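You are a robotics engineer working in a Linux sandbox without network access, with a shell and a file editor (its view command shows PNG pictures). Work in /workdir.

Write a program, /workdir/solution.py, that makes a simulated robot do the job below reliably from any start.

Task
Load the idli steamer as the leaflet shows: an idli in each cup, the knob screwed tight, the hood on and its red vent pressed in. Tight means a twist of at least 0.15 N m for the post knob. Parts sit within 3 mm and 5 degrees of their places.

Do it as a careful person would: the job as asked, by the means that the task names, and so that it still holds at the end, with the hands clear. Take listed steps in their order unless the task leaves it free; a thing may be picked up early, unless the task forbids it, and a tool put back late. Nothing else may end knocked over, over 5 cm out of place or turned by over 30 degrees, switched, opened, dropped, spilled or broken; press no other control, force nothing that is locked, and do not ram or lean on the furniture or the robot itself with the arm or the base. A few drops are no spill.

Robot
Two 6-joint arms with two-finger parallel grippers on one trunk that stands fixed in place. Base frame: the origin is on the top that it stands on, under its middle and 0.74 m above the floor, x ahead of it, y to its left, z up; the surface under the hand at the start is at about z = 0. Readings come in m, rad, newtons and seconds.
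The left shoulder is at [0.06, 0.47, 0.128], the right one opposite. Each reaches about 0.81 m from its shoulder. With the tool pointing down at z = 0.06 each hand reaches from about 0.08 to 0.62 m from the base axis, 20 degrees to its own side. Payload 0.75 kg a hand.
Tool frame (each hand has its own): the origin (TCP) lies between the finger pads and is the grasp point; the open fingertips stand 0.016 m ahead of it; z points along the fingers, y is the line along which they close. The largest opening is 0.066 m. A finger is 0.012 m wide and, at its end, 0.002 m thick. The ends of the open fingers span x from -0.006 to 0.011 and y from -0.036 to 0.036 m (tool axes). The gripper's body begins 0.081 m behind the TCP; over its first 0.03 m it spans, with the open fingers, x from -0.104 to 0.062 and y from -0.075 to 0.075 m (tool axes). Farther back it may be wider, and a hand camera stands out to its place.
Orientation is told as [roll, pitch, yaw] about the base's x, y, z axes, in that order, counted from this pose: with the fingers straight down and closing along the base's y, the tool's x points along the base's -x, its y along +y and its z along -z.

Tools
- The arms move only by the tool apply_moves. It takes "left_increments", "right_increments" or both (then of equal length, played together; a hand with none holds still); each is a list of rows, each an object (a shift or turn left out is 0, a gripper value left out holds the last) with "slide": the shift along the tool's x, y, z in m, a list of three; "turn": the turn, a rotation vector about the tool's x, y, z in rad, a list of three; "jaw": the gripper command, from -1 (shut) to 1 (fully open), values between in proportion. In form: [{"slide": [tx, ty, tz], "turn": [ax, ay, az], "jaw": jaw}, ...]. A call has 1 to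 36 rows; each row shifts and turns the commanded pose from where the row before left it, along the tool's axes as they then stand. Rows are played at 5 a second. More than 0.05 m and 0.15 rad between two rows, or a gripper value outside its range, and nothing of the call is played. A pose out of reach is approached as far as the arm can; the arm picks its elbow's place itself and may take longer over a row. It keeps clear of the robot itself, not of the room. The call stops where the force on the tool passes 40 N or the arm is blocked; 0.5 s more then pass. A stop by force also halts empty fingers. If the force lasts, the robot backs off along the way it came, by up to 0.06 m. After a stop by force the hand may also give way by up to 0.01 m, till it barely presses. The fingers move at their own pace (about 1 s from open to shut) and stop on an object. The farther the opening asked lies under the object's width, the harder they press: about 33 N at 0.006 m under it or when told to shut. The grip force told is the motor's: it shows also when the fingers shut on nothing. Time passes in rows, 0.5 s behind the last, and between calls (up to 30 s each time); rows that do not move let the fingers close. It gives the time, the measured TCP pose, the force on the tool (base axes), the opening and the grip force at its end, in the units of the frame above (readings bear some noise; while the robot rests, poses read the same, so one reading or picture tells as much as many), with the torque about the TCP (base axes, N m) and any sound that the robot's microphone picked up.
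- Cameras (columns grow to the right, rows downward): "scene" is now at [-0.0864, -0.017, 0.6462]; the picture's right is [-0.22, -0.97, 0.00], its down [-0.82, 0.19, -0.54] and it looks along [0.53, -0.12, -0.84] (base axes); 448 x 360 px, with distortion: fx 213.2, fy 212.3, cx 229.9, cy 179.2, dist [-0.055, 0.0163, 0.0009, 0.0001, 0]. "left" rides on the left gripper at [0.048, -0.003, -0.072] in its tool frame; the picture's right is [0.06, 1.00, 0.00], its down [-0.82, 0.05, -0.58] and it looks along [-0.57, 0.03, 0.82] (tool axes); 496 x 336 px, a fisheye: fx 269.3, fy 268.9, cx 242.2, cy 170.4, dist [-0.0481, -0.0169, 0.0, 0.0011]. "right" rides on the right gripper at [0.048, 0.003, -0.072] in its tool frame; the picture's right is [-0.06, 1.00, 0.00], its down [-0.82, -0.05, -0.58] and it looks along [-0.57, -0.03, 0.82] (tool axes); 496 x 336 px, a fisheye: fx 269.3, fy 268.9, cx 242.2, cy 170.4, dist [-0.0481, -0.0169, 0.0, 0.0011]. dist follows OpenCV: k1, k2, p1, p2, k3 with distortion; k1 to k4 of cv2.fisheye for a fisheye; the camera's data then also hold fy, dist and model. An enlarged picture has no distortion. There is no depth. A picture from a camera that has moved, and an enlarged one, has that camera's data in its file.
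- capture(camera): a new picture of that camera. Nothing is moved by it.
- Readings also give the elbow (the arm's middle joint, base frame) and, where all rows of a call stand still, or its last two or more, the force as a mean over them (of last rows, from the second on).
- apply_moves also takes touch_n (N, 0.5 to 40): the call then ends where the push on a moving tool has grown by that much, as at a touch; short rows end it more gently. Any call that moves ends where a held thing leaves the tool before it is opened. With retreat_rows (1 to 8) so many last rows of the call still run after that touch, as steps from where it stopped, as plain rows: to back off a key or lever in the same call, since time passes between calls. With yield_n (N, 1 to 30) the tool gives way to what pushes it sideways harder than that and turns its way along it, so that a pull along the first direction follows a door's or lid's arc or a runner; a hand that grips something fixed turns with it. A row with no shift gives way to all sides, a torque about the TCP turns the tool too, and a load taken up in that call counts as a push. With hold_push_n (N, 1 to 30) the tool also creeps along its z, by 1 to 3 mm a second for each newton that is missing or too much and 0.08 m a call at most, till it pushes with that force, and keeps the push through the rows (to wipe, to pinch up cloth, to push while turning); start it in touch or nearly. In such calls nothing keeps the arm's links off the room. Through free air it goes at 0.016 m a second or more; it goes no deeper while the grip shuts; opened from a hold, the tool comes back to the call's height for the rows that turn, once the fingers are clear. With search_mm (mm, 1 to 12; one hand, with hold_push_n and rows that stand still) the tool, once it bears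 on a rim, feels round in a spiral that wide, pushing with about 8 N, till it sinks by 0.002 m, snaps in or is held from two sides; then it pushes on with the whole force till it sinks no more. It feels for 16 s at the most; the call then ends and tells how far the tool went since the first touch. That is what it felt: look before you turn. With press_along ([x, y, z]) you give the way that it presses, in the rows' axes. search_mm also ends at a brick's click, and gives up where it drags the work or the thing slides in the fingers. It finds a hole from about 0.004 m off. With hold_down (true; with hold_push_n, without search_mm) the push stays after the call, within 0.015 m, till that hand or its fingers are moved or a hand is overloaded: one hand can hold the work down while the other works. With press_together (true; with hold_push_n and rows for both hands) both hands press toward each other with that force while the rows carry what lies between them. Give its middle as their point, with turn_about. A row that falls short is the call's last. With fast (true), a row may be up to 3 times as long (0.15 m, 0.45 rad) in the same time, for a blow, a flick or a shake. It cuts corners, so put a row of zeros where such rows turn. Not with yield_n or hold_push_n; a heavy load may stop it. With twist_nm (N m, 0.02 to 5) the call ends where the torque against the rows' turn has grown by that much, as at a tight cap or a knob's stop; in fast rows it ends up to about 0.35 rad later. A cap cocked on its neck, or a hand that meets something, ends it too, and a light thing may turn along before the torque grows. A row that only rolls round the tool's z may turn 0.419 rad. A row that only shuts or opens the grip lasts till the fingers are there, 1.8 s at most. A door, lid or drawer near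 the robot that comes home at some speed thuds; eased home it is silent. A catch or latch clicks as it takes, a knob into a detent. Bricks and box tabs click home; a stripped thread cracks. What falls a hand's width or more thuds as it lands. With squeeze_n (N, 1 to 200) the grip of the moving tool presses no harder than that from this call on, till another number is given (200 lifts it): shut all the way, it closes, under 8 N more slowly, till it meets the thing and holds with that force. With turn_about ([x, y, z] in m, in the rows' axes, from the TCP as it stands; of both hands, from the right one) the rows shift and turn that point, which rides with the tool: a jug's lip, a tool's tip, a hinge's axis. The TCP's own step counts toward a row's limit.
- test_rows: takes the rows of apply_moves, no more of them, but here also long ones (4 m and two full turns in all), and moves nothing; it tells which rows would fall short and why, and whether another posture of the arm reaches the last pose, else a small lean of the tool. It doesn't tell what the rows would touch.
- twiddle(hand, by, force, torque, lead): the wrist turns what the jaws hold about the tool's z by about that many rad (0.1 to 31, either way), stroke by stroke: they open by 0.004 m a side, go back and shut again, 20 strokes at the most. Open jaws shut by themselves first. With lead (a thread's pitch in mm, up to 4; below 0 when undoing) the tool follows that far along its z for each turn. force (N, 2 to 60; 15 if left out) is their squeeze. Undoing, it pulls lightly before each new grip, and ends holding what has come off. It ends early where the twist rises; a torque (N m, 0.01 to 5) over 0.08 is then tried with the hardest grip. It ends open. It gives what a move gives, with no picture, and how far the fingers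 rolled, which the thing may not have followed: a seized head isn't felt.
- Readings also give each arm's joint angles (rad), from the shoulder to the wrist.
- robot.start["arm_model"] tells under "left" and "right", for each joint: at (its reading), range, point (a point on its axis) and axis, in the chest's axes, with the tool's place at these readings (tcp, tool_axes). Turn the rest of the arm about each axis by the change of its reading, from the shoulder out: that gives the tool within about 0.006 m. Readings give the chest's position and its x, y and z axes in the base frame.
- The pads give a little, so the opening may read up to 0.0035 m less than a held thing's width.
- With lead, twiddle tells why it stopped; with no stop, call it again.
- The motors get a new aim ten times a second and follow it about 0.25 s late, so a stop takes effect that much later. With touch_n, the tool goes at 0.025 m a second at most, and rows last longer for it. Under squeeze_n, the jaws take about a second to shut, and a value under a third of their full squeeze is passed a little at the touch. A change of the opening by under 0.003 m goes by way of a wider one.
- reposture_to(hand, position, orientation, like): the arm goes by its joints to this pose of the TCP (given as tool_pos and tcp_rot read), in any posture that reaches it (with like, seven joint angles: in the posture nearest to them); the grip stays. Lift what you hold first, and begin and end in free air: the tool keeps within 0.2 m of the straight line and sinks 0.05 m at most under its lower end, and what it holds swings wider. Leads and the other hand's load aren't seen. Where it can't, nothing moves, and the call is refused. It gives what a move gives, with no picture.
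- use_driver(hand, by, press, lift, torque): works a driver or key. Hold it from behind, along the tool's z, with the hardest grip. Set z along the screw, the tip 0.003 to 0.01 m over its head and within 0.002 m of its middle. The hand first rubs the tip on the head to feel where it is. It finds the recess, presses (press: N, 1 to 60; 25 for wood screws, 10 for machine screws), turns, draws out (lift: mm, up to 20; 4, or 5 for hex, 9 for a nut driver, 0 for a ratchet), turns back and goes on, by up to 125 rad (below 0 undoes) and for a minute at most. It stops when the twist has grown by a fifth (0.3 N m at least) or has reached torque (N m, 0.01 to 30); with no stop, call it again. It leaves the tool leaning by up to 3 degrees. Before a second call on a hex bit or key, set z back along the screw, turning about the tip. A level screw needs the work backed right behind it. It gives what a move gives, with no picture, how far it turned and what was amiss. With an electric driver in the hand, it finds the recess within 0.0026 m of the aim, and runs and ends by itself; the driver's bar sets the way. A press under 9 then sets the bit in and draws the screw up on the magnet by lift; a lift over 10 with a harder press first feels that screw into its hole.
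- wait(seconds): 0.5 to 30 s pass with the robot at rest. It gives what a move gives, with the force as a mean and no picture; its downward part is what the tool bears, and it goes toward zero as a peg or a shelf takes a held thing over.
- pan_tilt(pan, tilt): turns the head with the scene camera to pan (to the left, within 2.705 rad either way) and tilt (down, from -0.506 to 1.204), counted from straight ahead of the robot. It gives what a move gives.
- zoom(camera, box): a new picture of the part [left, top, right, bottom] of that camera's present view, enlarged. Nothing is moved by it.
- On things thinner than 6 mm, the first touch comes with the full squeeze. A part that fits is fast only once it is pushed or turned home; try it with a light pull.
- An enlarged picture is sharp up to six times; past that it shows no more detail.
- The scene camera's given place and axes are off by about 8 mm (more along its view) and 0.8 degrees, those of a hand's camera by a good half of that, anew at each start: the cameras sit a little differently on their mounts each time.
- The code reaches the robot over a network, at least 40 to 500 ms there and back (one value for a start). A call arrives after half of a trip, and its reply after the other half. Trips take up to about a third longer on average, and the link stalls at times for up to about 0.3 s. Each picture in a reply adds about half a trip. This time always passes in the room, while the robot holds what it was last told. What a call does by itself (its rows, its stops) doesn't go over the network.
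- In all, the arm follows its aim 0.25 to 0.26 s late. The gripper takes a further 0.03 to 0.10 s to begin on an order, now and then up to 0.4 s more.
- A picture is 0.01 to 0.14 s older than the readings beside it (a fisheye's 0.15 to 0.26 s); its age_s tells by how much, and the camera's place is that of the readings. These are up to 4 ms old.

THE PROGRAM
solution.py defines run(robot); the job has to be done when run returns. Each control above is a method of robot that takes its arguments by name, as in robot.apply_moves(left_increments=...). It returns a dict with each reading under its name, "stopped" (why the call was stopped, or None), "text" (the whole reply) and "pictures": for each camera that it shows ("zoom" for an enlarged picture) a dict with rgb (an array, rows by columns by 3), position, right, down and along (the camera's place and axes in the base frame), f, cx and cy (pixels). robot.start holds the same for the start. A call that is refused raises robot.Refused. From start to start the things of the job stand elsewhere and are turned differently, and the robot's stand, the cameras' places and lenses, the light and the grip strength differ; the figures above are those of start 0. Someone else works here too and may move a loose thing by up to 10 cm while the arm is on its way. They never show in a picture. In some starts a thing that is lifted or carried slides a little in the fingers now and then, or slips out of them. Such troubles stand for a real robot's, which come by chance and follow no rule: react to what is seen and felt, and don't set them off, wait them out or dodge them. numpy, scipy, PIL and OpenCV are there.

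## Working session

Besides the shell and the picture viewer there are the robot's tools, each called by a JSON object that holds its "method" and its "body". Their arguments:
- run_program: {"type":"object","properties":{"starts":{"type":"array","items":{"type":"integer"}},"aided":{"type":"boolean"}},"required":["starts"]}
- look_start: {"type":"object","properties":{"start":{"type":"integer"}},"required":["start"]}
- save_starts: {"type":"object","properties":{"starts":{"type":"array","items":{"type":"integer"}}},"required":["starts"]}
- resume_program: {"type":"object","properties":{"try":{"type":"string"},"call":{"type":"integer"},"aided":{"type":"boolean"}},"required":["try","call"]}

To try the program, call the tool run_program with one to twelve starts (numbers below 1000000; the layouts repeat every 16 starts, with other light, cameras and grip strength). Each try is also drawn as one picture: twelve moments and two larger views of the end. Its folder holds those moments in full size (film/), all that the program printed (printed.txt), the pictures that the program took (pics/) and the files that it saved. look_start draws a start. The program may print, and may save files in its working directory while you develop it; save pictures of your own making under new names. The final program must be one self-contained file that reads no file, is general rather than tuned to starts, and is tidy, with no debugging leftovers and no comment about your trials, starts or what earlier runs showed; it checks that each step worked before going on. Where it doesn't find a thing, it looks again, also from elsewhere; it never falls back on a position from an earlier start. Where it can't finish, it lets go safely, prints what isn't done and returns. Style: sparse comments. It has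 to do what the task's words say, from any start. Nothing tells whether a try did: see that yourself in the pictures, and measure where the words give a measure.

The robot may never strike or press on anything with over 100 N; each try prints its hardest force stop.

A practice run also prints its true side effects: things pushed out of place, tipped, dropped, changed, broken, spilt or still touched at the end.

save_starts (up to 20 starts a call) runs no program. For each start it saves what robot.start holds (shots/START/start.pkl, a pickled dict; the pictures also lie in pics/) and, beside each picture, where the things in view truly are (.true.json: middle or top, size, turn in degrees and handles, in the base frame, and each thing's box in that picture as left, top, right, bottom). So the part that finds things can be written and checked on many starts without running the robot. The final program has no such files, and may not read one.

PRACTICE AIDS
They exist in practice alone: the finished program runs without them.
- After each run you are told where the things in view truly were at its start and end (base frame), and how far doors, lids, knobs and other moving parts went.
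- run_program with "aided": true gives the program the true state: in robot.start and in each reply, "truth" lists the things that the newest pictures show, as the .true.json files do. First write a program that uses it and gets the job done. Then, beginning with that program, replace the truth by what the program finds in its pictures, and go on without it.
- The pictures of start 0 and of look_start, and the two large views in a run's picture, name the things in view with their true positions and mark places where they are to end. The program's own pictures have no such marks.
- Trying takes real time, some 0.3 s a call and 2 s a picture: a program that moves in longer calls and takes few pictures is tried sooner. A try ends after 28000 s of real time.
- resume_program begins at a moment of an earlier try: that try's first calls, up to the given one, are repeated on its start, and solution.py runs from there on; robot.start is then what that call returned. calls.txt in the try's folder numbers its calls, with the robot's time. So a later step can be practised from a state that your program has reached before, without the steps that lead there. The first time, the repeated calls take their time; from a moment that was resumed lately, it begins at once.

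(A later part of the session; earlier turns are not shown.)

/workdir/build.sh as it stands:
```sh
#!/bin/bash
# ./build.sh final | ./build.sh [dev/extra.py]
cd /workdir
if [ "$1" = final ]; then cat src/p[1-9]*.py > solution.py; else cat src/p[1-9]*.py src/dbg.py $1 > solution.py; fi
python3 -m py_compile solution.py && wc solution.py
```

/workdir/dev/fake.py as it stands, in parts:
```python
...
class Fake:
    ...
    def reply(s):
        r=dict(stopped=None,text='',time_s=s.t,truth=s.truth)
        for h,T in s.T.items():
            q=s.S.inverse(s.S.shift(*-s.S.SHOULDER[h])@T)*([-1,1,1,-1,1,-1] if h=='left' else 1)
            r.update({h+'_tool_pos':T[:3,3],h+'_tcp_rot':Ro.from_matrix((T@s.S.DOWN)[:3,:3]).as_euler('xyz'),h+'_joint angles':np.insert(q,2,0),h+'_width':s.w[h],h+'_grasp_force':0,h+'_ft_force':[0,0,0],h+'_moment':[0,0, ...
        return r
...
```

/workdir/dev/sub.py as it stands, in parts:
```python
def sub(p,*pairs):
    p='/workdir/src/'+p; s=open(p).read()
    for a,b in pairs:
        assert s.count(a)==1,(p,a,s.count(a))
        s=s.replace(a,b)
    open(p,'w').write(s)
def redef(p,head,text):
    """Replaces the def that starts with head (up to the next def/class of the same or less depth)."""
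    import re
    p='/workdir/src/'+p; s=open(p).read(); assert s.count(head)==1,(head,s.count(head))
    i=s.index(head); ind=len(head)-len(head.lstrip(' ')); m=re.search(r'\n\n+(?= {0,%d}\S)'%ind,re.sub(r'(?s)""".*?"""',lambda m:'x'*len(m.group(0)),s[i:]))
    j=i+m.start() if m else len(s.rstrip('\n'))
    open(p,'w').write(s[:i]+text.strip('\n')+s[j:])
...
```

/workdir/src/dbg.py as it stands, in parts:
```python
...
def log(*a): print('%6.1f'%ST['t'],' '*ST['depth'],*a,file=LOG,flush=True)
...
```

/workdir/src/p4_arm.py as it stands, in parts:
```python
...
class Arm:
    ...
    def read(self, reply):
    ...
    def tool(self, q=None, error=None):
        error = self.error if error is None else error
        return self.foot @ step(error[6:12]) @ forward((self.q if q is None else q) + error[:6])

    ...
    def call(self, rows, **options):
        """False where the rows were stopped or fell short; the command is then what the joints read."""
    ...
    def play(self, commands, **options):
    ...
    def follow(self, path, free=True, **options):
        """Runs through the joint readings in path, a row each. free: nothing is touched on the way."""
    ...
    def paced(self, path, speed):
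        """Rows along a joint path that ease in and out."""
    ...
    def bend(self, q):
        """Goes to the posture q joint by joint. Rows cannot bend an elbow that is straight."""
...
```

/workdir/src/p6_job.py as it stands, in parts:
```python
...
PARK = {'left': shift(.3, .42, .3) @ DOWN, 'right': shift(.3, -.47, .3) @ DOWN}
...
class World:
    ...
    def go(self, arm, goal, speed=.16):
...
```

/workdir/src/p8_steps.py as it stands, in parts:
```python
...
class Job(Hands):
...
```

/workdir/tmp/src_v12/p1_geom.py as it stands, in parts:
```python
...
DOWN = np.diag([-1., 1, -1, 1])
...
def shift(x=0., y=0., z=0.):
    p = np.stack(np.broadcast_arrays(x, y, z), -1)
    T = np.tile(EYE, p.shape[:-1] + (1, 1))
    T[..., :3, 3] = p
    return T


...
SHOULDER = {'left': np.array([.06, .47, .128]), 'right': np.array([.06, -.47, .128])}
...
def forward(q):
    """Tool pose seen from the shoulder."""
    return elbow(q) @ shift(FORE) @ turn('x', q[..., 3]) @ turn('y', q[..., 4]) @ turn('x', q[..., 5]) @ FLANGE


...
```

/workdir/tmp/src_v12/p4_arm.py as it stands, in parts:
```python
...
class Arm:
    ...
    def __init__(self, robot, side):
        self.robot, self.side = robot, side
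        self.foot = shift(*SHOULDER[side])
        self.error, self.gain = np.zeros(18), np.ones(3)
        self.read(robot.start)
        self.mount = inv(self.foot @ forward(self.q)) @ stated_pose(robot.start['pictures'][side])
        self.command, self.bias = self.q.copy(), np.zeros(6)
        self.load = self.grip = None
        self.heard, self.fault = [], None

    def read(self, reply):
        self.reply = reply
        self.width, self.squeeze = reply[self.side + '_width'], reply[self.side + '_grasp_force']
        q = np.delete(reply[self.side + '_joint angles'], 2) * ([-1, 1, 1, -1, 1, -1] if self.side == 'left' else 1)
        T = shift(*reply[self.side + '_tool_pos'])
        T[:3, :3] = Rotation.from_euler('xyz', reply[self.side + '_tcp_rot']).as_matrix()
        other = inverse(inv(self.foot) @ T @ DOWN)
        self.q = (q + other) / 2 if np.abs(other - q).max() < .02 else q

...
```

```bash
cd /workdir && grep -n -B3 -A6 reposture dev/e3.py | cut -c1-220 | head -50; grep -n reposture runs/004_start0/calls.txt runs/007_start6/calls.txt; grep -h -i "postur" runs/004_start0/printed.txt runs/007_start6/printed.txt | head -5 | cut -c1-300; cat > dev/x47.py <<'E'

def DEV(robot):
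    job=Job(robot); arm=job.left
    def say(w): log(w,'q',arm.q*1000,'cmd-q',(arm.command-arm.q)*1000,'bias',arm.bias*1000,'tcp',arm.tool()[:3,3]*1000)
    say('start')
    for fold in (1.3,1.8):
        fold-=arm.q[2]
        try: arm.bend(arm.q + [0, -.17 - fold / 2, fold, 0, .17-fold / 2, 0])
        except Exception as e: log(e)
        say('bent'); log(arm.reply['text'].split('head pan')[1][:400])
        if arm.q[2]>.5: break
    arm.call([{}]*5); say('still')
    for k in range(2*(arm.q[2]>.5)):
        job.go(arm,PARK['left']); say('park')
        job.go(arm,shift(.35,.2,.3)@DOWN); say('out')
E
./build.sh dev/x47.py
```

```text
2-    c = Rec(robot); A = c.R; L = c.L
3-    c.log.append(('truth', robot.start.get('truth')))
4-    def repo(a, p, R):
5:        r = robot.reposture_to(hand=a.h, position=list(map(float, p)), orientation=Rot.from_matrix(R @ DOWN).as_euler('xyz').tolist())
6-        a.p, a.R, a.last = np.array(p, float), R, r
7-        print(r['text'][:600]); c.log.append(('repo', a.h, a.p, a.R, {k: v for k, v in r.items() if k != 'pictures'}))
8-    repo(A, [.28, -.22, .25], ori(D(50), D(10)))
9-    repo(L, [.28, .30, .28], ori(D(-40), D(20)))
10-    q0 = ik('right', A.p, A.R)
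11-    def to(q, n=1, hold=0):
runs/004_start0/calls.txt:29:29 26.8 s reposture_to
runs/007_start6/calls.txt:1:1 1.4 s reposture_to
runs/007_start6/calls.txt:2:2 3.4 s reposture_to
right hand would fall short: row 1 (row 1: joint 5 at its end (1 is at the shoulder); short by 0.446 m and 0.0 rad; no clear posture reaches the last pose from here) 0.2561180591583252 ['stopped', 'text', 'right hand would fall short', 'pictures']
  2159  13471 110956 solution.py
```

{"method": "run_program", "body": {"starts": [305], "aided": true}}

```text
start 305: the program ran to its end; ended at 6 s after 3 calls; force stops 0; side effects: none; picture: runs/057_start305/film.png
truly, at the start (base frame, m): steamer dish middle [0.375, -0.16, 0.079], turned -90.0 degrees; idli mould middle [0.279, 0.01, 0.021], turned -90.0 degrees; idli middle [0.521, -0.496, 0.011], turned -162.0 degrees; idli middle [0.24, -0.46, 0.015], turned 163.0 degrees; idli middle [0.065, -0.185, 0.011], turned -143.0 degrees; idli mould middle [0.3, 0.167, 0.021], turned -55.0 degrees; idli middle [0.512, -0.184, 0.011], turned 76.0 degrees; idli middle [0.264, -0.324, 0.015], turned -99.0 degrees; idli middle [0.44, -0.392, 0.015], turned -91.0 degrees; idli mould middle [0.463, 0.194, 0.021], turned -100.0 degrees; idli middle [0.338, -0.416, 0.015], turned 102.0 degrees; idli middle [0.528, -0.374, 0.011], turned -79.0 degrees; idli middle [0.412, -0.31, 0.016], turned -141.0 degrees; steamer hood middle [0.51, 0.0, 0.088], turned -90.0 degrees; post knob middle [0.221, -0.097, 0.011], turned -2.0 degrees; steam vent middle [0.157, -0.086, 0.012], turned 61.0 degrees
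truly, at the end (base frame, m): steamer dish middle [0.375, -0.16, 0.079], turned -90.0 degrees; idli mould middle [0.279, 0.01, 0.021], turned -90.0 degrees; idli middle [0.521, -0.496, 0.011], turned -162.0 degrees; idli middle [0.24, -0.46, 0.015], turned 163.0 degrees; idli middle [0.065, -0.185, 0.011], turned -143.0 degrees; idli mould middle [0.3, 0.167, 0.021], turned -55.0 degrees; idli middle [0.512, -0.184, 0.011], turned 76.0 degrees; idli middle [0.264, -0.324, 0.015], turned -99.0 degrees; idli middle [0.44, -0.392, 0.015], turned -91.0 degrees; idli mould middle [0.463, 0.194, 0.021], turned -100.0 degrees; idli middle [0.338, -0.416, 0.015], turned 102.0 degrees; idli middle [0.528, -0.374, 0.011], turned -79.0 degrees; idli middle [0.412, -0.31, 0.016], turned -141.0 degrees; steamer hood middle [0.51, 0.0, 0.088], turned -90.0 degrees; post knob middle [0.221, -0.097, 0.011], turned -2.0 degrees; steam vent middle [0.157, -0.086, 0.012], turned 61.0 degrees
```

```bash
cd /workdir && cut -c1-260 runs/057_start305/dbg.txt | grep -v TRUTH; cat runs/057_start305/calls.txt
```

```text
   0.0  start q [-1126.   930.   143.    -0.  2107. -1121.] cmd-q [0. 0. 0. 0. 0. 0.] bias [0. 0. 0. 0. 0. 0.] tcp [288.9 -10.2 203.3]
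   2.2  bent q [-1126.   923.    68.    -0.  2197. -1121.] cmd-q [   0.  -741.5 1232.     0.  -498.5    0. ] bias [0. 0. 0. 0. 0. 0.] tcp [282.4   3.4 226.4]
   2.2  , tilt: [-0.129, 1.019]
   3.8  bent q [-1126.   923.    68.    -0.  2197. -1121.] cmd-q [    0. -1036.  1732.     0.  -696.     0.] bias [0. 0. 0. 0. 0. 0.] tcp [282.4   3.4 226.4]
   3.8  , tilt: [-0.129, 1.019]
   6.1    ## apply_moves stopped in row 5 (left hand): the arm was blocked; the commanded pose is now the measured one stops so far: 1|stopped in row 5 (left hand): the arm was blocked; the commanded pose is now the measured one
   6.1  still q [-1126.   923.    80.    -0.  2194. -1121.] cmd-q [0. 0. 0. 0. 0. 0.] bias [0. 0. 0. 0. 0. 0.] tcp [282.5   3.3 223.5]
   6.1  end; real 3 s
1 2.2 s reposture_to
2 3.8 s reposture_to
3 6.1 s apply_moves
```

```bash
cd /workdir && cat > dev/x47.py <<'E'

def DEV(robot):
    job=Job(robot); arm=job.left
    def say(w): log(w,'q',arm.q*1000,'cmd-q',(arm.command-arm.q)*1000,'bias',arm.bias*1000,'tcp',arm.tool()[:3,3]*1000,arm.fault)
    say('start')
    q0=arm.q.copy()
    def cross(end):
        fold=.75-arm.q[2]
        path=np.array([arm.q,arm.q,arm.q+[0,-.17*(arm.tool()[2,3]<.29)-fold/2,fold,0,0,0]]); path[1:,4]=end
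        arm.play(arm.paced(path[:2],.1)); say('tucked')
        arm.play(arm.paced(np.linspace(path[1],path[2],8),.15)); say('crossed %.2f'%end)
    cross(2.2)
    if arm.q[2]>.5:
        # back into the hyperextended posture, the same way, and out again
        for q2 in (.06,.12,.19):
            goal=q0+[0,-.1+(q0[2]-q2)/2,q2-q0[2],0,0,0]; goal[4]=2.2
            arm.play(arm.paced(np.linspace(arm.command,goal,8),.1)); say('back')
            cross(2.2)
        job.go(arm,PARK['left']); say('park')
    else:
        arm.play(np.linspace(arm.command,arm.q,12)); say('resync'); cross(2.25)
E
./build.sh dev/x47.py; python3 - <<'E'
exec(open('/workdir/dev/k41.py').read())
F=shift(*SHOULDER['left']); q=np.array([-1.126,.93,.143,0,2.107,-1.121]); a=q.copy(); a[4]=2.2; b=a+[0,-.17-.3,.607,0,0,0]
print((F@forward(np.vstack([q,np.linspace(a,b,5)])))[:,:3,3]*1000)
E
```

```text
  2165  13471 111298 solution.py
[[288.9 -10.2 203.3]
 [281.    6.5 204.9]
 [272.6  23.9 228.2]
 [262.6  44.9 249.4]
 [251.1  69.  268. ]
 [238.2  96.  283.7]]
```

{"method": "run_program", "body": {"starts": [305], "aided": true}}

```text
start 305: the program ran to its end; ended at 27 s after 12 calls; force stops 0; side effects: none; picture: runs/058_start305/film.png
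truly, at the start (base frame, m): steamer dish middle [0.375, -0.16, 0.079], turned -90.0 degrees; idli mould middle [0.279, 0.01, 0.021], turned -90.0 degrees; idli middle [0.521, -0.496, 0.011], turned -162.0 degrees; idli middle [0.24, -0.46, 0.015], turned 163.0 degrees; idli middle [0.065, -0.185, 0.011], turned -143.0 degrees; idli mould middle [0.3, 0.167, 0.021], turned -55.0 degrees; idli middle [0.512, -0.184, 0.011], turned 76.0 degrees; idli middle [0.264, -0.324, 0.015], turned -99.0 degrees; idli middle [0.44, -0.392, 0.015], turned -91.0 degrees; idli mould middle [0.463, 0.194, 0.021], turned -100.0 degrees; idli middle [0.338, -0.416, 0.015], turned 102.0 degrees; idli middle [0.528, -0.374, 0.011], turned -79.0 degrees; idli middle [0.412, -0.31, 0.016], turned -141.0 degrees; steamer hood middle [0.51, 0.0, 0.088], turned -90.0 degrees; post knob middle [0.221, -0.097, 0.011], turned -2.0 degrees; steam vent middle [0.157, -0.086, 0.012], turned 61.0 degrees
truly, at the end (base frame, m): steamer dish middle [0.375, -0.16, 0.079], turned -90.0 degrees; idli mould middle [0.279, 0.01, 0.021], turned -90.0 degrees; idli middle [0.521, -0.496, 0.011], turned -162.0 degrees; idli middle [0.24, -0.46, 0.015], turned 163.0 degrees; idli middle [0.065, -0.185, 0.011], turned -143.0 degrees; idli mould middle [0.3, 0.167, 0.021], turned -55.0 degrees; idli middle [0.512, -0.184, 0.011], turned 76.0 degrees; idli middle [0.264, -0.324, 0.015], turned -99.0 degrees; idli middle [0.44, -0.392, 0.015], turned -91.0 degrees; idli mould middle [0.463, 0.194, 0.021], turned -100.0 degrees; idli middle [0.338, -0.416, 0.015], turned 102.0 degrees; idli middle [0.528, -0.374, 0.011], turned -79.0 degrees; idli middle [0.412, -0.31, 0.016], turned -141.0 degrees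; steamer hood middle [0.51, 0.0, 0.088], turned -90.0 degrees; post knob middle [0.221, -0.097, 0.011], turned -2.0 degrees; steam vent middle [0.157, -0.086, 0.012], turned 61.0 degrees
```

```bash
cd /workdir && cut -c1-260 runs/058_start305/dbg.txt | grep -v TRUTH
```

```text
   0.0  start q [-1126.   930.   143.    -0.  2107. -1121.] cmd-q [0. 0. 0. 0. 0. 0.] bias [0. 0. 0. 0. 0. 0.] tcp [288.9 -10.2 203.3] None
   0.9  tucked q [-1125.8   889.9   234.4     0.3  2154.1 -1121.3] cmd-q [ -0.2  40.1 -91.4  -0.3  45.9   0.3] bias [0. 0. 0. 0. 0. 0.] tcp [281.3   6.1 202.3] False
   3.5  crossed 2.20 q [-1126.    462.7   756.6     0.5  2192.6 -1121.2] cmd-q [ 0.  -6.2 -6.6 -0.5  7.4  0.2] bias [0. 0. 0. 0. 0. 0.] tcp [238.9  94.9 280.7] False
   6.4  back q [-1126.3   759.8   283.7     0.3  2091.4 -1121.1] cmd-q [   0.3  111.7 -223.7   -0.3  108.6    0.1] bias [0. 0. 0. 0. 0. 0.] tcp [279.5   9.2 255.7] False
   8.0  tucked q [-1126.2   744.2   322.8     0.3  2173.5 -1124.1] cmd-q [ -0.1  15.6 -39.    0.   26.5   3. ] bias [0. 0. 0. 0. 0. 0.] tcp [270.8  27.6 254.4] False
  10.3  crossed 2.20 q [-1127.5   358.6   763.5     0.4  2189.3 -1122. ] cmd-q [  1.2  -2.  -13.5  -0.1  10.7   0.9] bias [0. 0. 0. 0. 0. 0.] tcp [230.6 110.8 321.3] False
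  13.4  back q [-1125.8   770.1   245.9     0.1  2146.9 -1117.7] cmd-q [  -0.2   71.4 -125.9   -0.1   53.1   -3.3] bias [0. 0. 0. 0. 0. 0.] tcp [276.3  16.6 260.3] False
  14.4  tucked q [-1125.6   766.    273.6    -1.5  2180.3 -1117.3] cmd-q [ -0.1   4.1 -27.8   1.6  19.7  -0.4] bias [0. 0. 0. 0. 0. 0.] tcp [272.5  24.1 255.8] False
  17.1  crossed 2.20 q [-1126.6   351.1   756.1     0.2  2190.3 -1117.1] cmd-q [ 0.8 -3.1 -6.1 -0.1  9.7 -0.6] bias [0. 0. 0. 0. 0. 0.] tcp [230.4 112.1 326.1] False
  20.1  back q [-1125.7   746.7   310.      0.3  2141.3 -1120.7] cmd-q [  -0.3   59.8 -120.    -0.3   58.7   -0.3] bias [0. 0. 0. 0. 0. 0.] tcp [274.2  21.1 255.9] False
  21.2  tucked q [-1125.8   722.7   389.3     0.4  2155.3 -1121.6] cmd-q [  0.1  23.9 -79.3  -0.   44.7   0.8] bias [0. 0. 0. 0. 0. 0.] tcp [269.7  30.4 248.3] False
  23.4  crossed 2.20 q [-1123.8   360.7   757.1     0.8  2189.9 -1117.2] cmd-q [-1.9 -4.1 -7.1 -0.5 10.1 -3.6] bias [0. 0. 0. 0. 0. 0.] tcp [232.3 110.9 322. ] False
  27.2  go left at [300. 420. 300.] yaw -0 tilt -0 off [ 0.3  2.5 -2. ]
  27.2  park q [-180.5 -350.9 1694.7  -18.4 1798.4 -182.5] cmd-q [-22.7  -5.8  -1.9  14.9   2.9 -20.4] bias [-19.9   1.3  -6.6  14.7   4.7 -18.3] tcp [300.3 422.5 298. ] False
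  27.2  end; real 21 s
```

```bash
cd /workdir && cat src/p4_arm.py
```

```text
# --------------------------------------------------------------------- arm

class Trouble(Exception):
    pass


SLIDING = np.array([2.2, 7.5, 6.3, 3.5, 3., 2.5]) * MM     # how far a moving joint trails its command
STICKING = np.array([6., 11., 9., 7.5, 8., 6.5]) * MM      # how far the command must lead to start it
STIFFNESS = np.array([43, 265, 227, 10, 37, 10.4])         # N m for each rad that it trails
SUBSETS = [list(c) for n in range(1, 7) for c in itertools.combinations(range(6), n)]
OPEN = .066


class Arm:
    """One arm, driven joint by joint with its friction and sag made up for.

    error holds the joints' zero errors, the misplacement of the arm's foot and that of its camera.
    """

    def __init__(self, robot, side):
        self.robot, self.side = robot, side
        self.foot, self.signs = shift(*SHOULDER[side]), [-1, 1, 1, -1, 1, -1] if side == 'left' else 1
        self.error, self.gain = np.zeros(18), np.ones(3)
        self.read(robot.start)
        self.mount = inv(self.foot @ forward(self.q)) @ stated_pose(robot.start['pictures'][side])
        self.command, self.bias = self.q.copy(), np.zeros(6)
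        self.load = self.grip = None
        self.heard, self.fault = [], None

    def read(self, reply):
        self.reply = reply
        self.width, self.squeeze = reply[self.side + '_width'], reply[self.side + '_grasp_force']
        q = np.delete(reply[self.side + '_joint angles'], 2) * self.signs
        T = shift(*reply[self.side + '_tool_pos'])
        T[:3, :3] = Rotation.from_euler('xyz', reply[self.side + '_tcp_rot']).as_matrix()
        other = inverse(inv(self.foot) @ T @ DOWN)
        self.q = (q + other) / 2 if np.abs(other - q).max() < .02 else q

    def tool(self, q=None, error=None):
        error = self.error if error is None else error
        return self.foot @ step(error[6:12]) @ forward((self.q if q is None else q) + error[:6])

    def lens(self, error=None):
        return self.mount @ step((self.error if error is None else error)[12:])

    def joints(self, T):
        return inverse(inv(self.foot @ step(self.error[6:12])) @ T) - self.error[:6]

    def call(self, rows, **options):
        """False where the rows were stopped or fell short; the command is then what the joints read."""
        self.read(self.robot.apply_moves(**{self.side + '_increments': rows}, **options))
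        text = self.reply['text']
        self.heard += [word for word in ('snap', 'pop', 'crack') if word in text.partition('heard:')[2].split('\n')[0]]
        self.fault = self.reply['stopped'] or 'out of reach' in text and 'out of reach'
        if self.fault:
            self.command, self.bias = self.q.copy(), np.zeros(6)
        return not self.fault

    def play(self, commands, **options):
        for part in np.split(commands, range(36, len(commands), 36)):
            T = forward(np.vstack([self.command, part]))
            rows = [{'slide': d[:3].tolist(), 'turn': d[3:].tolist()} for d in gap(inv(T[:-1]) @ T[1:])]
            if not self.call(rows, **options):
                return False
            self.command = part[-1]
        return True

    def follow(self, path, free=True, **options):
        """Runs through the joint readings in path, a row each. free: nothing is touched on the way."""
        way, turned, last, commands = np.zeros(6), self.q.copy(), self.q, []
        for q in path:
            now = np.where(np.abs(q - last) > 4e-4, np.sign(q - last), way)
            turned = np.where(now != way, last, turned)
            way, last = now, np.where(np.abs(q - last) > 4e-4, q, last)
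            commands.append(q + self.bias + SLIDING * way)
        played = self.play(np.array(commands), **options)
        if free and not played:
            raise Trouble('the %s arm was stopped: %s' % (self.side, self.fault))
        if free:
            lead, slid = self.command - self.q, np.abs(path[-1] - turned) > .008
            self.bias = np.where(slid, .2 * self.bias + .8 * (lead - SLIDING * way),
                                 np.clip(self.bias, lead - STICKING, lead + STICKING))

    def paced(self, path, speed):
        """Rows along a joint path that ease in and out."""
        T = forward(path)
        spin = np.arccos(np.clip(((T[1:, :3, :3] * T[:-1, :3, :3]).sum((1, 2)) - 1) / 2, -1, 1))
        rate = min(.55, 4 * speed + .1)
        cost = np.max([norm(np.diff(T[:, :3, 3], axis=0)) / speed, spin / rate,
                       np.abs(np.diff(path, axis=0)).max(1) / (1.6 * rate)], 0)
        along = np.r_[0, np.cumsum(cost + 1e-9)]
        ease = min(4, int(along[-1] * 5))
        pace = np.convolve(np.ones(int(np.ceil(along[-1] * 5))), np.ones(ease + 1))
        at = np.cumsum(pace) / pace.sum() * along[-1]
        return np.array([np.interp(at, along, column) for column in path.T]).T

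    def bend(self, q):
        """Goes to the posture q joint by joint. Rows cannot bend an elbow that is straight."""
        if self.q[2] > .25:
            return self.follow(self.paced(np.array([self.q, q]), .15))
        T = self.foot @ forward(q) @ DOWN
        self.read(self.robot.reposture_to(hand=self.side, position=T[:3, 3].tolist(),
                                          orientation=Rotation.from_matrix(T[:3, :3]).as_euler('xyz').tolist(),
                                          like=np.insert(q * self.signs, 2, 0).tolist()))
        self.command, self.bias = q.copy(), np.zeros(6)

    def straight(self, *goals):
        """Joint paths of straight moves from here through the goals."""
        poses = [self.tool(), *goals]
        return [self.joints(between(A, B, np.linspace(0, 1, 12))) for A, B in zip(poses, poses[1:])]

    def slide(self, *goals, speed=.06, **options):
        legs = self.straight(*goals)
        if not all(smooth(leg) for leg in legs):
            raise Trouble('a straight move is out of reach')
        self.follow(np.vstack([self.paced(leg, speed) for leg in legs]), **options)

    def settle(self, goal, point, slack, tries=7):
        """Nudges single joints till the tool's point and axes are within slack (across, up, angle) of goal."""
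        weight = 1 / np.repeat(slack, [2, 1, 3])

        def miss(q):
            T = self.tool(q)
            return weight * np.r_[put(goal, point) - put(T, point), gap(goal @ inv(T))[3:]]

        for attempt in range(tries):
            e = miss(self.q)
            if norm(e) < 1 + .08 * attempt:
                return True
            J = np.array([(e - miss(self.q + d * 1e-4)) / 1e-4 for d in np.eye(6)]).T
            options = []
            for some in SUBSETS:
                A, d = J[:, some], np.zeros(6)
                d[some] = np.linalg.solve(A.T @ A + 2e3 * np.eye(len(some)), A.T @ e)
                d = np.sign(d) * np.clip(np.abs(d), STICKING - SLIDING, .025)
                options.append((np.sum((J @ d - e) ** 2) + np.sum((A * .0015) ** 2), d))
            d = min(options, key=lambda option: option[0])[1]
            before, way = self.q, np.sign(d)
            if not self.play(np.tile(before + d + self.bias + SLIDING * way, (2, 1))):
                return False
            slid = (self.q - before) * way > .0015
            lead = self.command - self.q - SLIDING * way
            self.bias = np.clip(np.where(slid, .3 * self.bias + .7 * lead, self.bias + .002 * way),
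                                self.bias - .006, self.bias + .006)
        return norm(miss(self.q)) < 1.6

    def press(self, force):
        """Bears straight down from where the tool is, with that force and no other."""
        rise = (self.tool(self.q + 1e-4 * np.eye(6))[:, 2, 3] - self.tool()[2, 3]) / 1e-4
        goal = self.q + self.bias - force * rise / STIFFNESS
        return self.play(self.command + np.outer([.4, .8, 1], goal - self.command))

    def roll(self, angle, pace, **options):
        """Turns the last joint alone, by at most pace a row."""
        rows = int(abs(angle) / pace) + 1
        return self.play(self.command + np.outer(np.arange(1, rows + 1) * angle / rows, np.eye(6)[5]), **options)

    def jaws(self, width, **options):
        return self.call([{'jaw': float(np.clip(2 * width / OPEN - 1, -1, 1))}, {}], **options)

    def picture(self, points=None):
        """A picture from this hand, enlarged round the given points."""
        pose = self.tool() @ self.lens()
        wide = Cam(self.robot.start['pictures'][self.side], pose)
        box = None if points is None else wide.box(points)
        if box is None:
            cam = Cam(self.robot.capture(camera=self.side)['pictures'][self.side], pose, self.gain)
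        else:
            cam = Cam(self.robot.zoom(camera=self.side, box=box)['pictures']['zoom'], pose, self.gain)
        for finger in finger_hulls(self.width):
            cam.cover(put(self.tool(), finger))
        return cam


def smooth(path):
    return bool(np.isfinite(path).all() and np.abs(np.diff(path, axis=0)).max() < .7
                and (path > np.minimum(LOW + [0, 0, .3, 0, .08, 0], path[0] - .01)).all()
                and (path < np.maximum(HIGH, path[0] + .01)).all())
```

```bash
cd /workdir && cat dev/x47.py && cat build.sh && grep -n "def park" -A32 src/p6_job.py
```

```text
def DEV(robot):
    job=Job(robot); arm=job.left
    def say(w): log(w,'q',arm.q*1000,'cmd-q',(arm.command-arm.q)*1000,'bias',arm.bias*1000,'tcp',arm.tool()[:3,3]*1000,arm.fault)
    say('start')
    q0=arm.q.copy()
    def cross(end):
        fold=.75-arm.q[2]
        path=np.array([arm.q,arm.q,arm.q+[0,-.17*(arm.tool()[2,3]<.29)-fold/2,fold,0,0,0]]); path[1:,4]=end
        arm.play(arm.paced(path[:2],.1)); say('tucked')
        arm.play(arm.paced(np.linspace(path[1],path[2],8),.15)); say('crossed %.2f'%end)
    cross(2.2)
    if arm.q[2]>.5:
        # back into the hyperextended posture, the same way, and out again
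        for q2 in (.06,.12,.19):
            goal=q0+[0,-.1+(q0[2]-q2)/2,q2-q0[2],0,0,0]; goal[4]=2.2
            arm.play(arm.paced(np.linspace(arm.command,goal,8),.1)); say('back')
            cross(2.2)
        job.go(arm,PARK['left']); say('park')
    else:
        arm.play(np.linspace(arm.command,arm.q,12)); say('resync'); cross(2.25)
#!/bin/bash
# ./build.sh final | ./build.sh [dev/extra.py]
cd /workdir
if [ "$1" = final ]; then cat src/p[1-9]*.py > solution.py; else cat src/p[1-9]*.py src/dbg.py $1 > solution.py; fi
python3 -m py_compile solution.py && wc solution.py
82:    def park(self, arm):
83-        if norm(arm.tool()[:3, 3] - PARK[arm.side][:3, 3]) > .06:
84-            lift, fold = .17 * (arm.tool()[2, 3] < .29), max(.75 - arm.q[2], 0)
85-            if not self.things and lift + fold:
86-                arm.bend(arm.q + [0, -lift - fold / 2, fold, 0, -fold / 2, 0])
87-            self.go(arm, PARK[arm.side])
88-
89-    def from_head(self, picture):
90-        return Cam(picture, self.head.pose @ step(self.head_error), self.head_gain)
91-
92-    def overview(self):
93-        """The whole work area from the head, pieced together from enlarged pictures."""
94-        if self.head is None:
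95-            self.robot.pan_tilt(pan=-.08, tilt=1.02)
96-            picture = self.robot.capture(camera='scene')['pictures']['scene']
97-            self.head = Cam(picture, stated_pose(picture))
98-            self.head_gain = self.head.balance(grid([.25, -.1, 0], (.2, .35), .01))
99-        corners = np.vstack([grid(*AREA, 2 * AREA[1]), [.58, 0, .19]])
100-        uv = np.clip(self.head.project(corners), 3, self.head.size - 3)
101-        edge, zoom = np.ptp(uv, axis=0) / (3, 2), 3.4
102-        size = ((np.ptp(uv, axis=0) + 24) * zoom).astype(int).tolist()
103-        whole = dict(f=self.head.f[0] * zoom, rgb=np.zeros((*size[::-1], 3), np.uint8))
104-        whole['cx'], whole['cy'] = (self.head.centre - uv.min(0) + 12) * zoom
105-        for cell in itertools.product(range(3), range(2)):
106-            low = uv.min(0) + edge * cell
107-            box = [int(v) for v in np.r_[low - 2, low + edge + 2]]
108-            tile = self.robot.zoom(camera='scene', box=box)['pictures']['zoom']
109-            k = whole['f'] / tile['f']
110-            warp = np.array([[k, 0, whole['cx'] - k * tile['cx']], [0, k, whole['cy'] - k * tile['cy']]])
111-            cv2.warpAffine(tile['rgb'], warp, tuple(size), whole['rgb'], cv2.INTER_LINEAR, cv2.BORDER_TRANSPARENT)
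112-        return self.from_head(whole)
113-
114-    def check_steamer(self):
```

```bash
cd /workdir && grep -n "^LOW\|^HIGH\|LOW, HIGH" src/*.py && python3 - <<'E'
exec(open('/workdir/dev/sub.py').read())
redef('p4_arm.py','    def bend(','''    def bend(self, q):
        """Goes to the posture q joint by joint. Rows bend a straight elbow only with the wrist tucked to its end."""
        if self.q[2] < .25:
            path = np.array([self.q, self.q, q])
            path[1:, 4] = 2.2
            self.play(self.paced(path[:2], .1))
            self.play(self.paced(np.linspace(*path[1:], 8), .15))
        self.follow(self.paced(np.array([self.q, q]), .15))

''')
sub('p4_arm.py',("        self.foot, self.signs = shift(*SHOULDER[side]), [-1, 1, 1, -1, 1, -1] if side == 'left' else 1\n","        self.foot = shift(*SHOULDER[side])\n"),
 ("2) * self.signs","2) * ([-1, 1, 1, -1, 1, -1] if self.side == 'left' else 1)"))
E
grep -n "def bend" -B3 -A14 src/p4_arm.py; grep -n "signs" src/*.py; python3 dev/wrap.py; awk 'length>120{print FILENAME": "FNR}' src/p*.py
```

```text
src/p1_geom.py:103:LOW = np.array([-3.05, -1.81, .035, -3.05, 0, -3.05])
src/p1_geom.py:104:HIGH = np.array([3.05, 1.22, 3.1, 3.05, 2.19, 3.05])
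src/p1_geom.py:134:    room = np.minimum(q - LOW, HIGH - q) - [.05, .05, .5, .1, .22, .1]
95-        at = np.cumsum(pace) / pace.sum() * along[-1]
96-        return np.array([np.interp(at, along, column) for column in path.T]).T
97-
98:    def bend(self, q):
99-        """Goes to the posture q joint by joint. Rows bend a straight elbow only with the wrist tucked to its end."""
100-        if self.q[2] < .25:
101-            path = np.array([self.q, self.q, q])
102-            path[1:, 4] = 2.2
103-            self.play(self.paced(path[:2], .1))
104-            self.play(self.paced(np.linspace(*path[1:], 8), .15))
105-        self.follow(self.paced(np.array([self.q, q]), .15))
106-
107-    def straight(self, *goals):
108-        """Joint paths of straight moves from here through the goals."""
109-        poses = [self.tool(), *goals]
110-        return [self.joints(between(A, B, np.linspace(0, 1, 12))) for A, B in zip(poses, poses[1:])]
111-
112-    def slide(self, *goals, speed=.06, **options):
src/dbg.py:98:    for a in job.arms: a.signs=[-1,1,1,-1,1,-1] if a.side=='left' else 1; a.gain=getattr(a,'gain',np.ones(3)); a.read(a.reply)
```

```bash
cd /workdir && cp -r src tmp/src_v13 && ./build.sh
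```

```text
  2143  13416 110131 solution.py
```

{"method": "run_program", "body": {"starts": [305,301], "aided": true}}

```text
start 305: the program ran to its end; ended at 1099 s after 561 calls; force stops 0; side effects: none; picture: runs/059_start305/film.png
truly, at the start (base frame, m): steamer dish middle [0.375, -0.16, 0.079], turned -90.0 degrees; idli mould middle [0.279, 0.01, 0.021], turned -90.0 degrees; idli middle [0.521, -0.496, 0.011], turned -162.0 degrees; idli middle [0.24, -0.46, 0.015], turned 163.0 degrees; idli middle [0.065, -0.185, 0.011], turned -143.0 degrees; idli mould middle [0.3, 0.167, 0.021], turned -55.0 degrees; idli middle [0.512, -0.184, 0.011], turned 76.0 degrees; idli middle [0.264, -0.324, 0.015], turned -99.0 degrees; idli middle [0.44, -0.392, 0.015], turned -91.0 degrees; idli mould middle [0.463, 0.194, 0.021], turned -100.0 degrees; idli middle [0.338, -0.416, 0.015], turned 102.0 degrees; idli middle [0.528, -0.374, 0.011], turned -79.0 degrees; idli middle [0.412, -0.31, 0.016], turned -141.0 degrees; steamer hood middle [0.51, 0.0, 0.088], turned -90.0 degrees; post knob middle [0.221, -0.097, 0.011], turned -2.0 degrees; steam vent middle [0.157, -0.086, 0.012], turned 61.0 degrees
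truly, at the end (base frame, m): steamer dish middle [0.373, -0.161, 0.079], turned -90.0 degrees; idli mould middle [0.367, -0.161, 0.041], turned -91.0 degrees; idli middle [0.331, -0.159, 0.034], turned -117.0 degrees; idli middle [0.395, -0.124, 0.118], turned 59.0 degrees; idli middle [0.395, -0.199, 0.118], turned -149.0 degrees; idli mould middle [0.368, -0.161, 0.083], turned -91.0 degrees; idli middle [0.395, -0.125, 0.034], turned -61.0 degrees; idli middle [0.395, -0.124, 0.076], turned -45.0 degrees; idli middle [0.33, -0.16, 0.076], turned -58.0 degrees; idli mould middle [0.376, -0.156, 0.125], turned 149.0 degrees; idli middle [0.331, -0.159, 0.118], turned 132.0 degrees; idli middle [0.395, -0.198, 0.034], turned -22.0 degrees; idli middle [0.395, -0.199, 0.076], turned -87.0 degrees; steamer hood middle [0.373, -0.161, 0.11], turned -94.0 degrees; post knob middle [0.373, -0.161, 0.157], turned -39.0 degrees; steam vent middle [0.373, -0.161, 0.2], turned 32.0 degrees

start 301: the program ran to its end; ended at 959 s after 581 calls; force stops 0; side effects: none; picture: runs/059_start301/film.png
truly, at the start (base frame, m): steamer dish middle [0.375, -0.16, 0.079], turned -90.0 degrees; idli mould middle [0.279, 0.01, 0.021], turned -90.0 degrees; idli middle [0.176, -0.308, 0.013], turned -175.0 degrees; idli middle [0.308, -0.326, 0.016], turned 54.0 degrees; idli middle [0.512, -0.536, 0.011], turned -76.0 degrees; idli mould middle [0.3, 0.167, 0.021], turned -55.0 degrees; idli middle [0.515, -0.338, 0.011], turned 50.0 degrees; idli middle [0.266, -0.445, 0.015], turned -8.0 degrees; idli middle [0.338, -0.508, 0.015], turned -88.0 degrees; idli mould middle [0.469, 0.195, 0.021], turned -101.0 degrees; idli middle [0.508, -0.188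, 0.011], turned 85.0 degrees; idli middle [0.504, -0.429, 0.011], turned 133.0 degrees; idli middle [0.39, -0.431, 0.015], turned -17.0 degrees; steamer hood middle [0.51, 0.0, 0.088], turned -90.0 degrees; post knob middle [0.149, -0.137, 0.011], turned 160.0 degrees; steam vent middle [0.16, 0.051, 0.012], turned -144.0 degrees
truly, at the end (base frame, m): steamer dish middle [0.363, -0.169, 0.079], turned -90.0 degrees; idli mould middle [0.357, -0.168, 0.041], turned -91.0 degrees; idli middle [0.386, -0.132, 0.118], turned -120.0 degrees; idli middle [0.384, -0.206, 0.034], turned 17.0 degrees; idli middle [0.384, -0.207, 0.076], turned 3.0 degrees; idli mould middle [0.357, -0.169, 0.083], turned -91.0 degrees; idli middle [0.385, -0.132, 0.034], turned 168.0 degrees; idli middle [0.318, -0.168, 0.118], turned -24.0 degrees; idli middle [0.385, -0.132, 0.076], turned 8.0 degrees; idli mould middle [0.365, -0.164, 0.125], turned 149.0 degrees; idli middle [0.319, -0.168, 0.034], turned 116.0 degrees; idli middle [0.319, -0.168, 0.076], turned -178.0 degrees; idli middle [0.383, -0.207, 0.118], turned 51.0 degrees; steamer hood middle [0.362, -0.169, 0.11], turned -90.0 degrees; post knob middle [0.363, -0.169, 0.157], turned 107.0 degrees; steam vent middle [0.362, -0.169, 0.2], turned 176.0 degrees
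fill cup: the idli is not where it was
```

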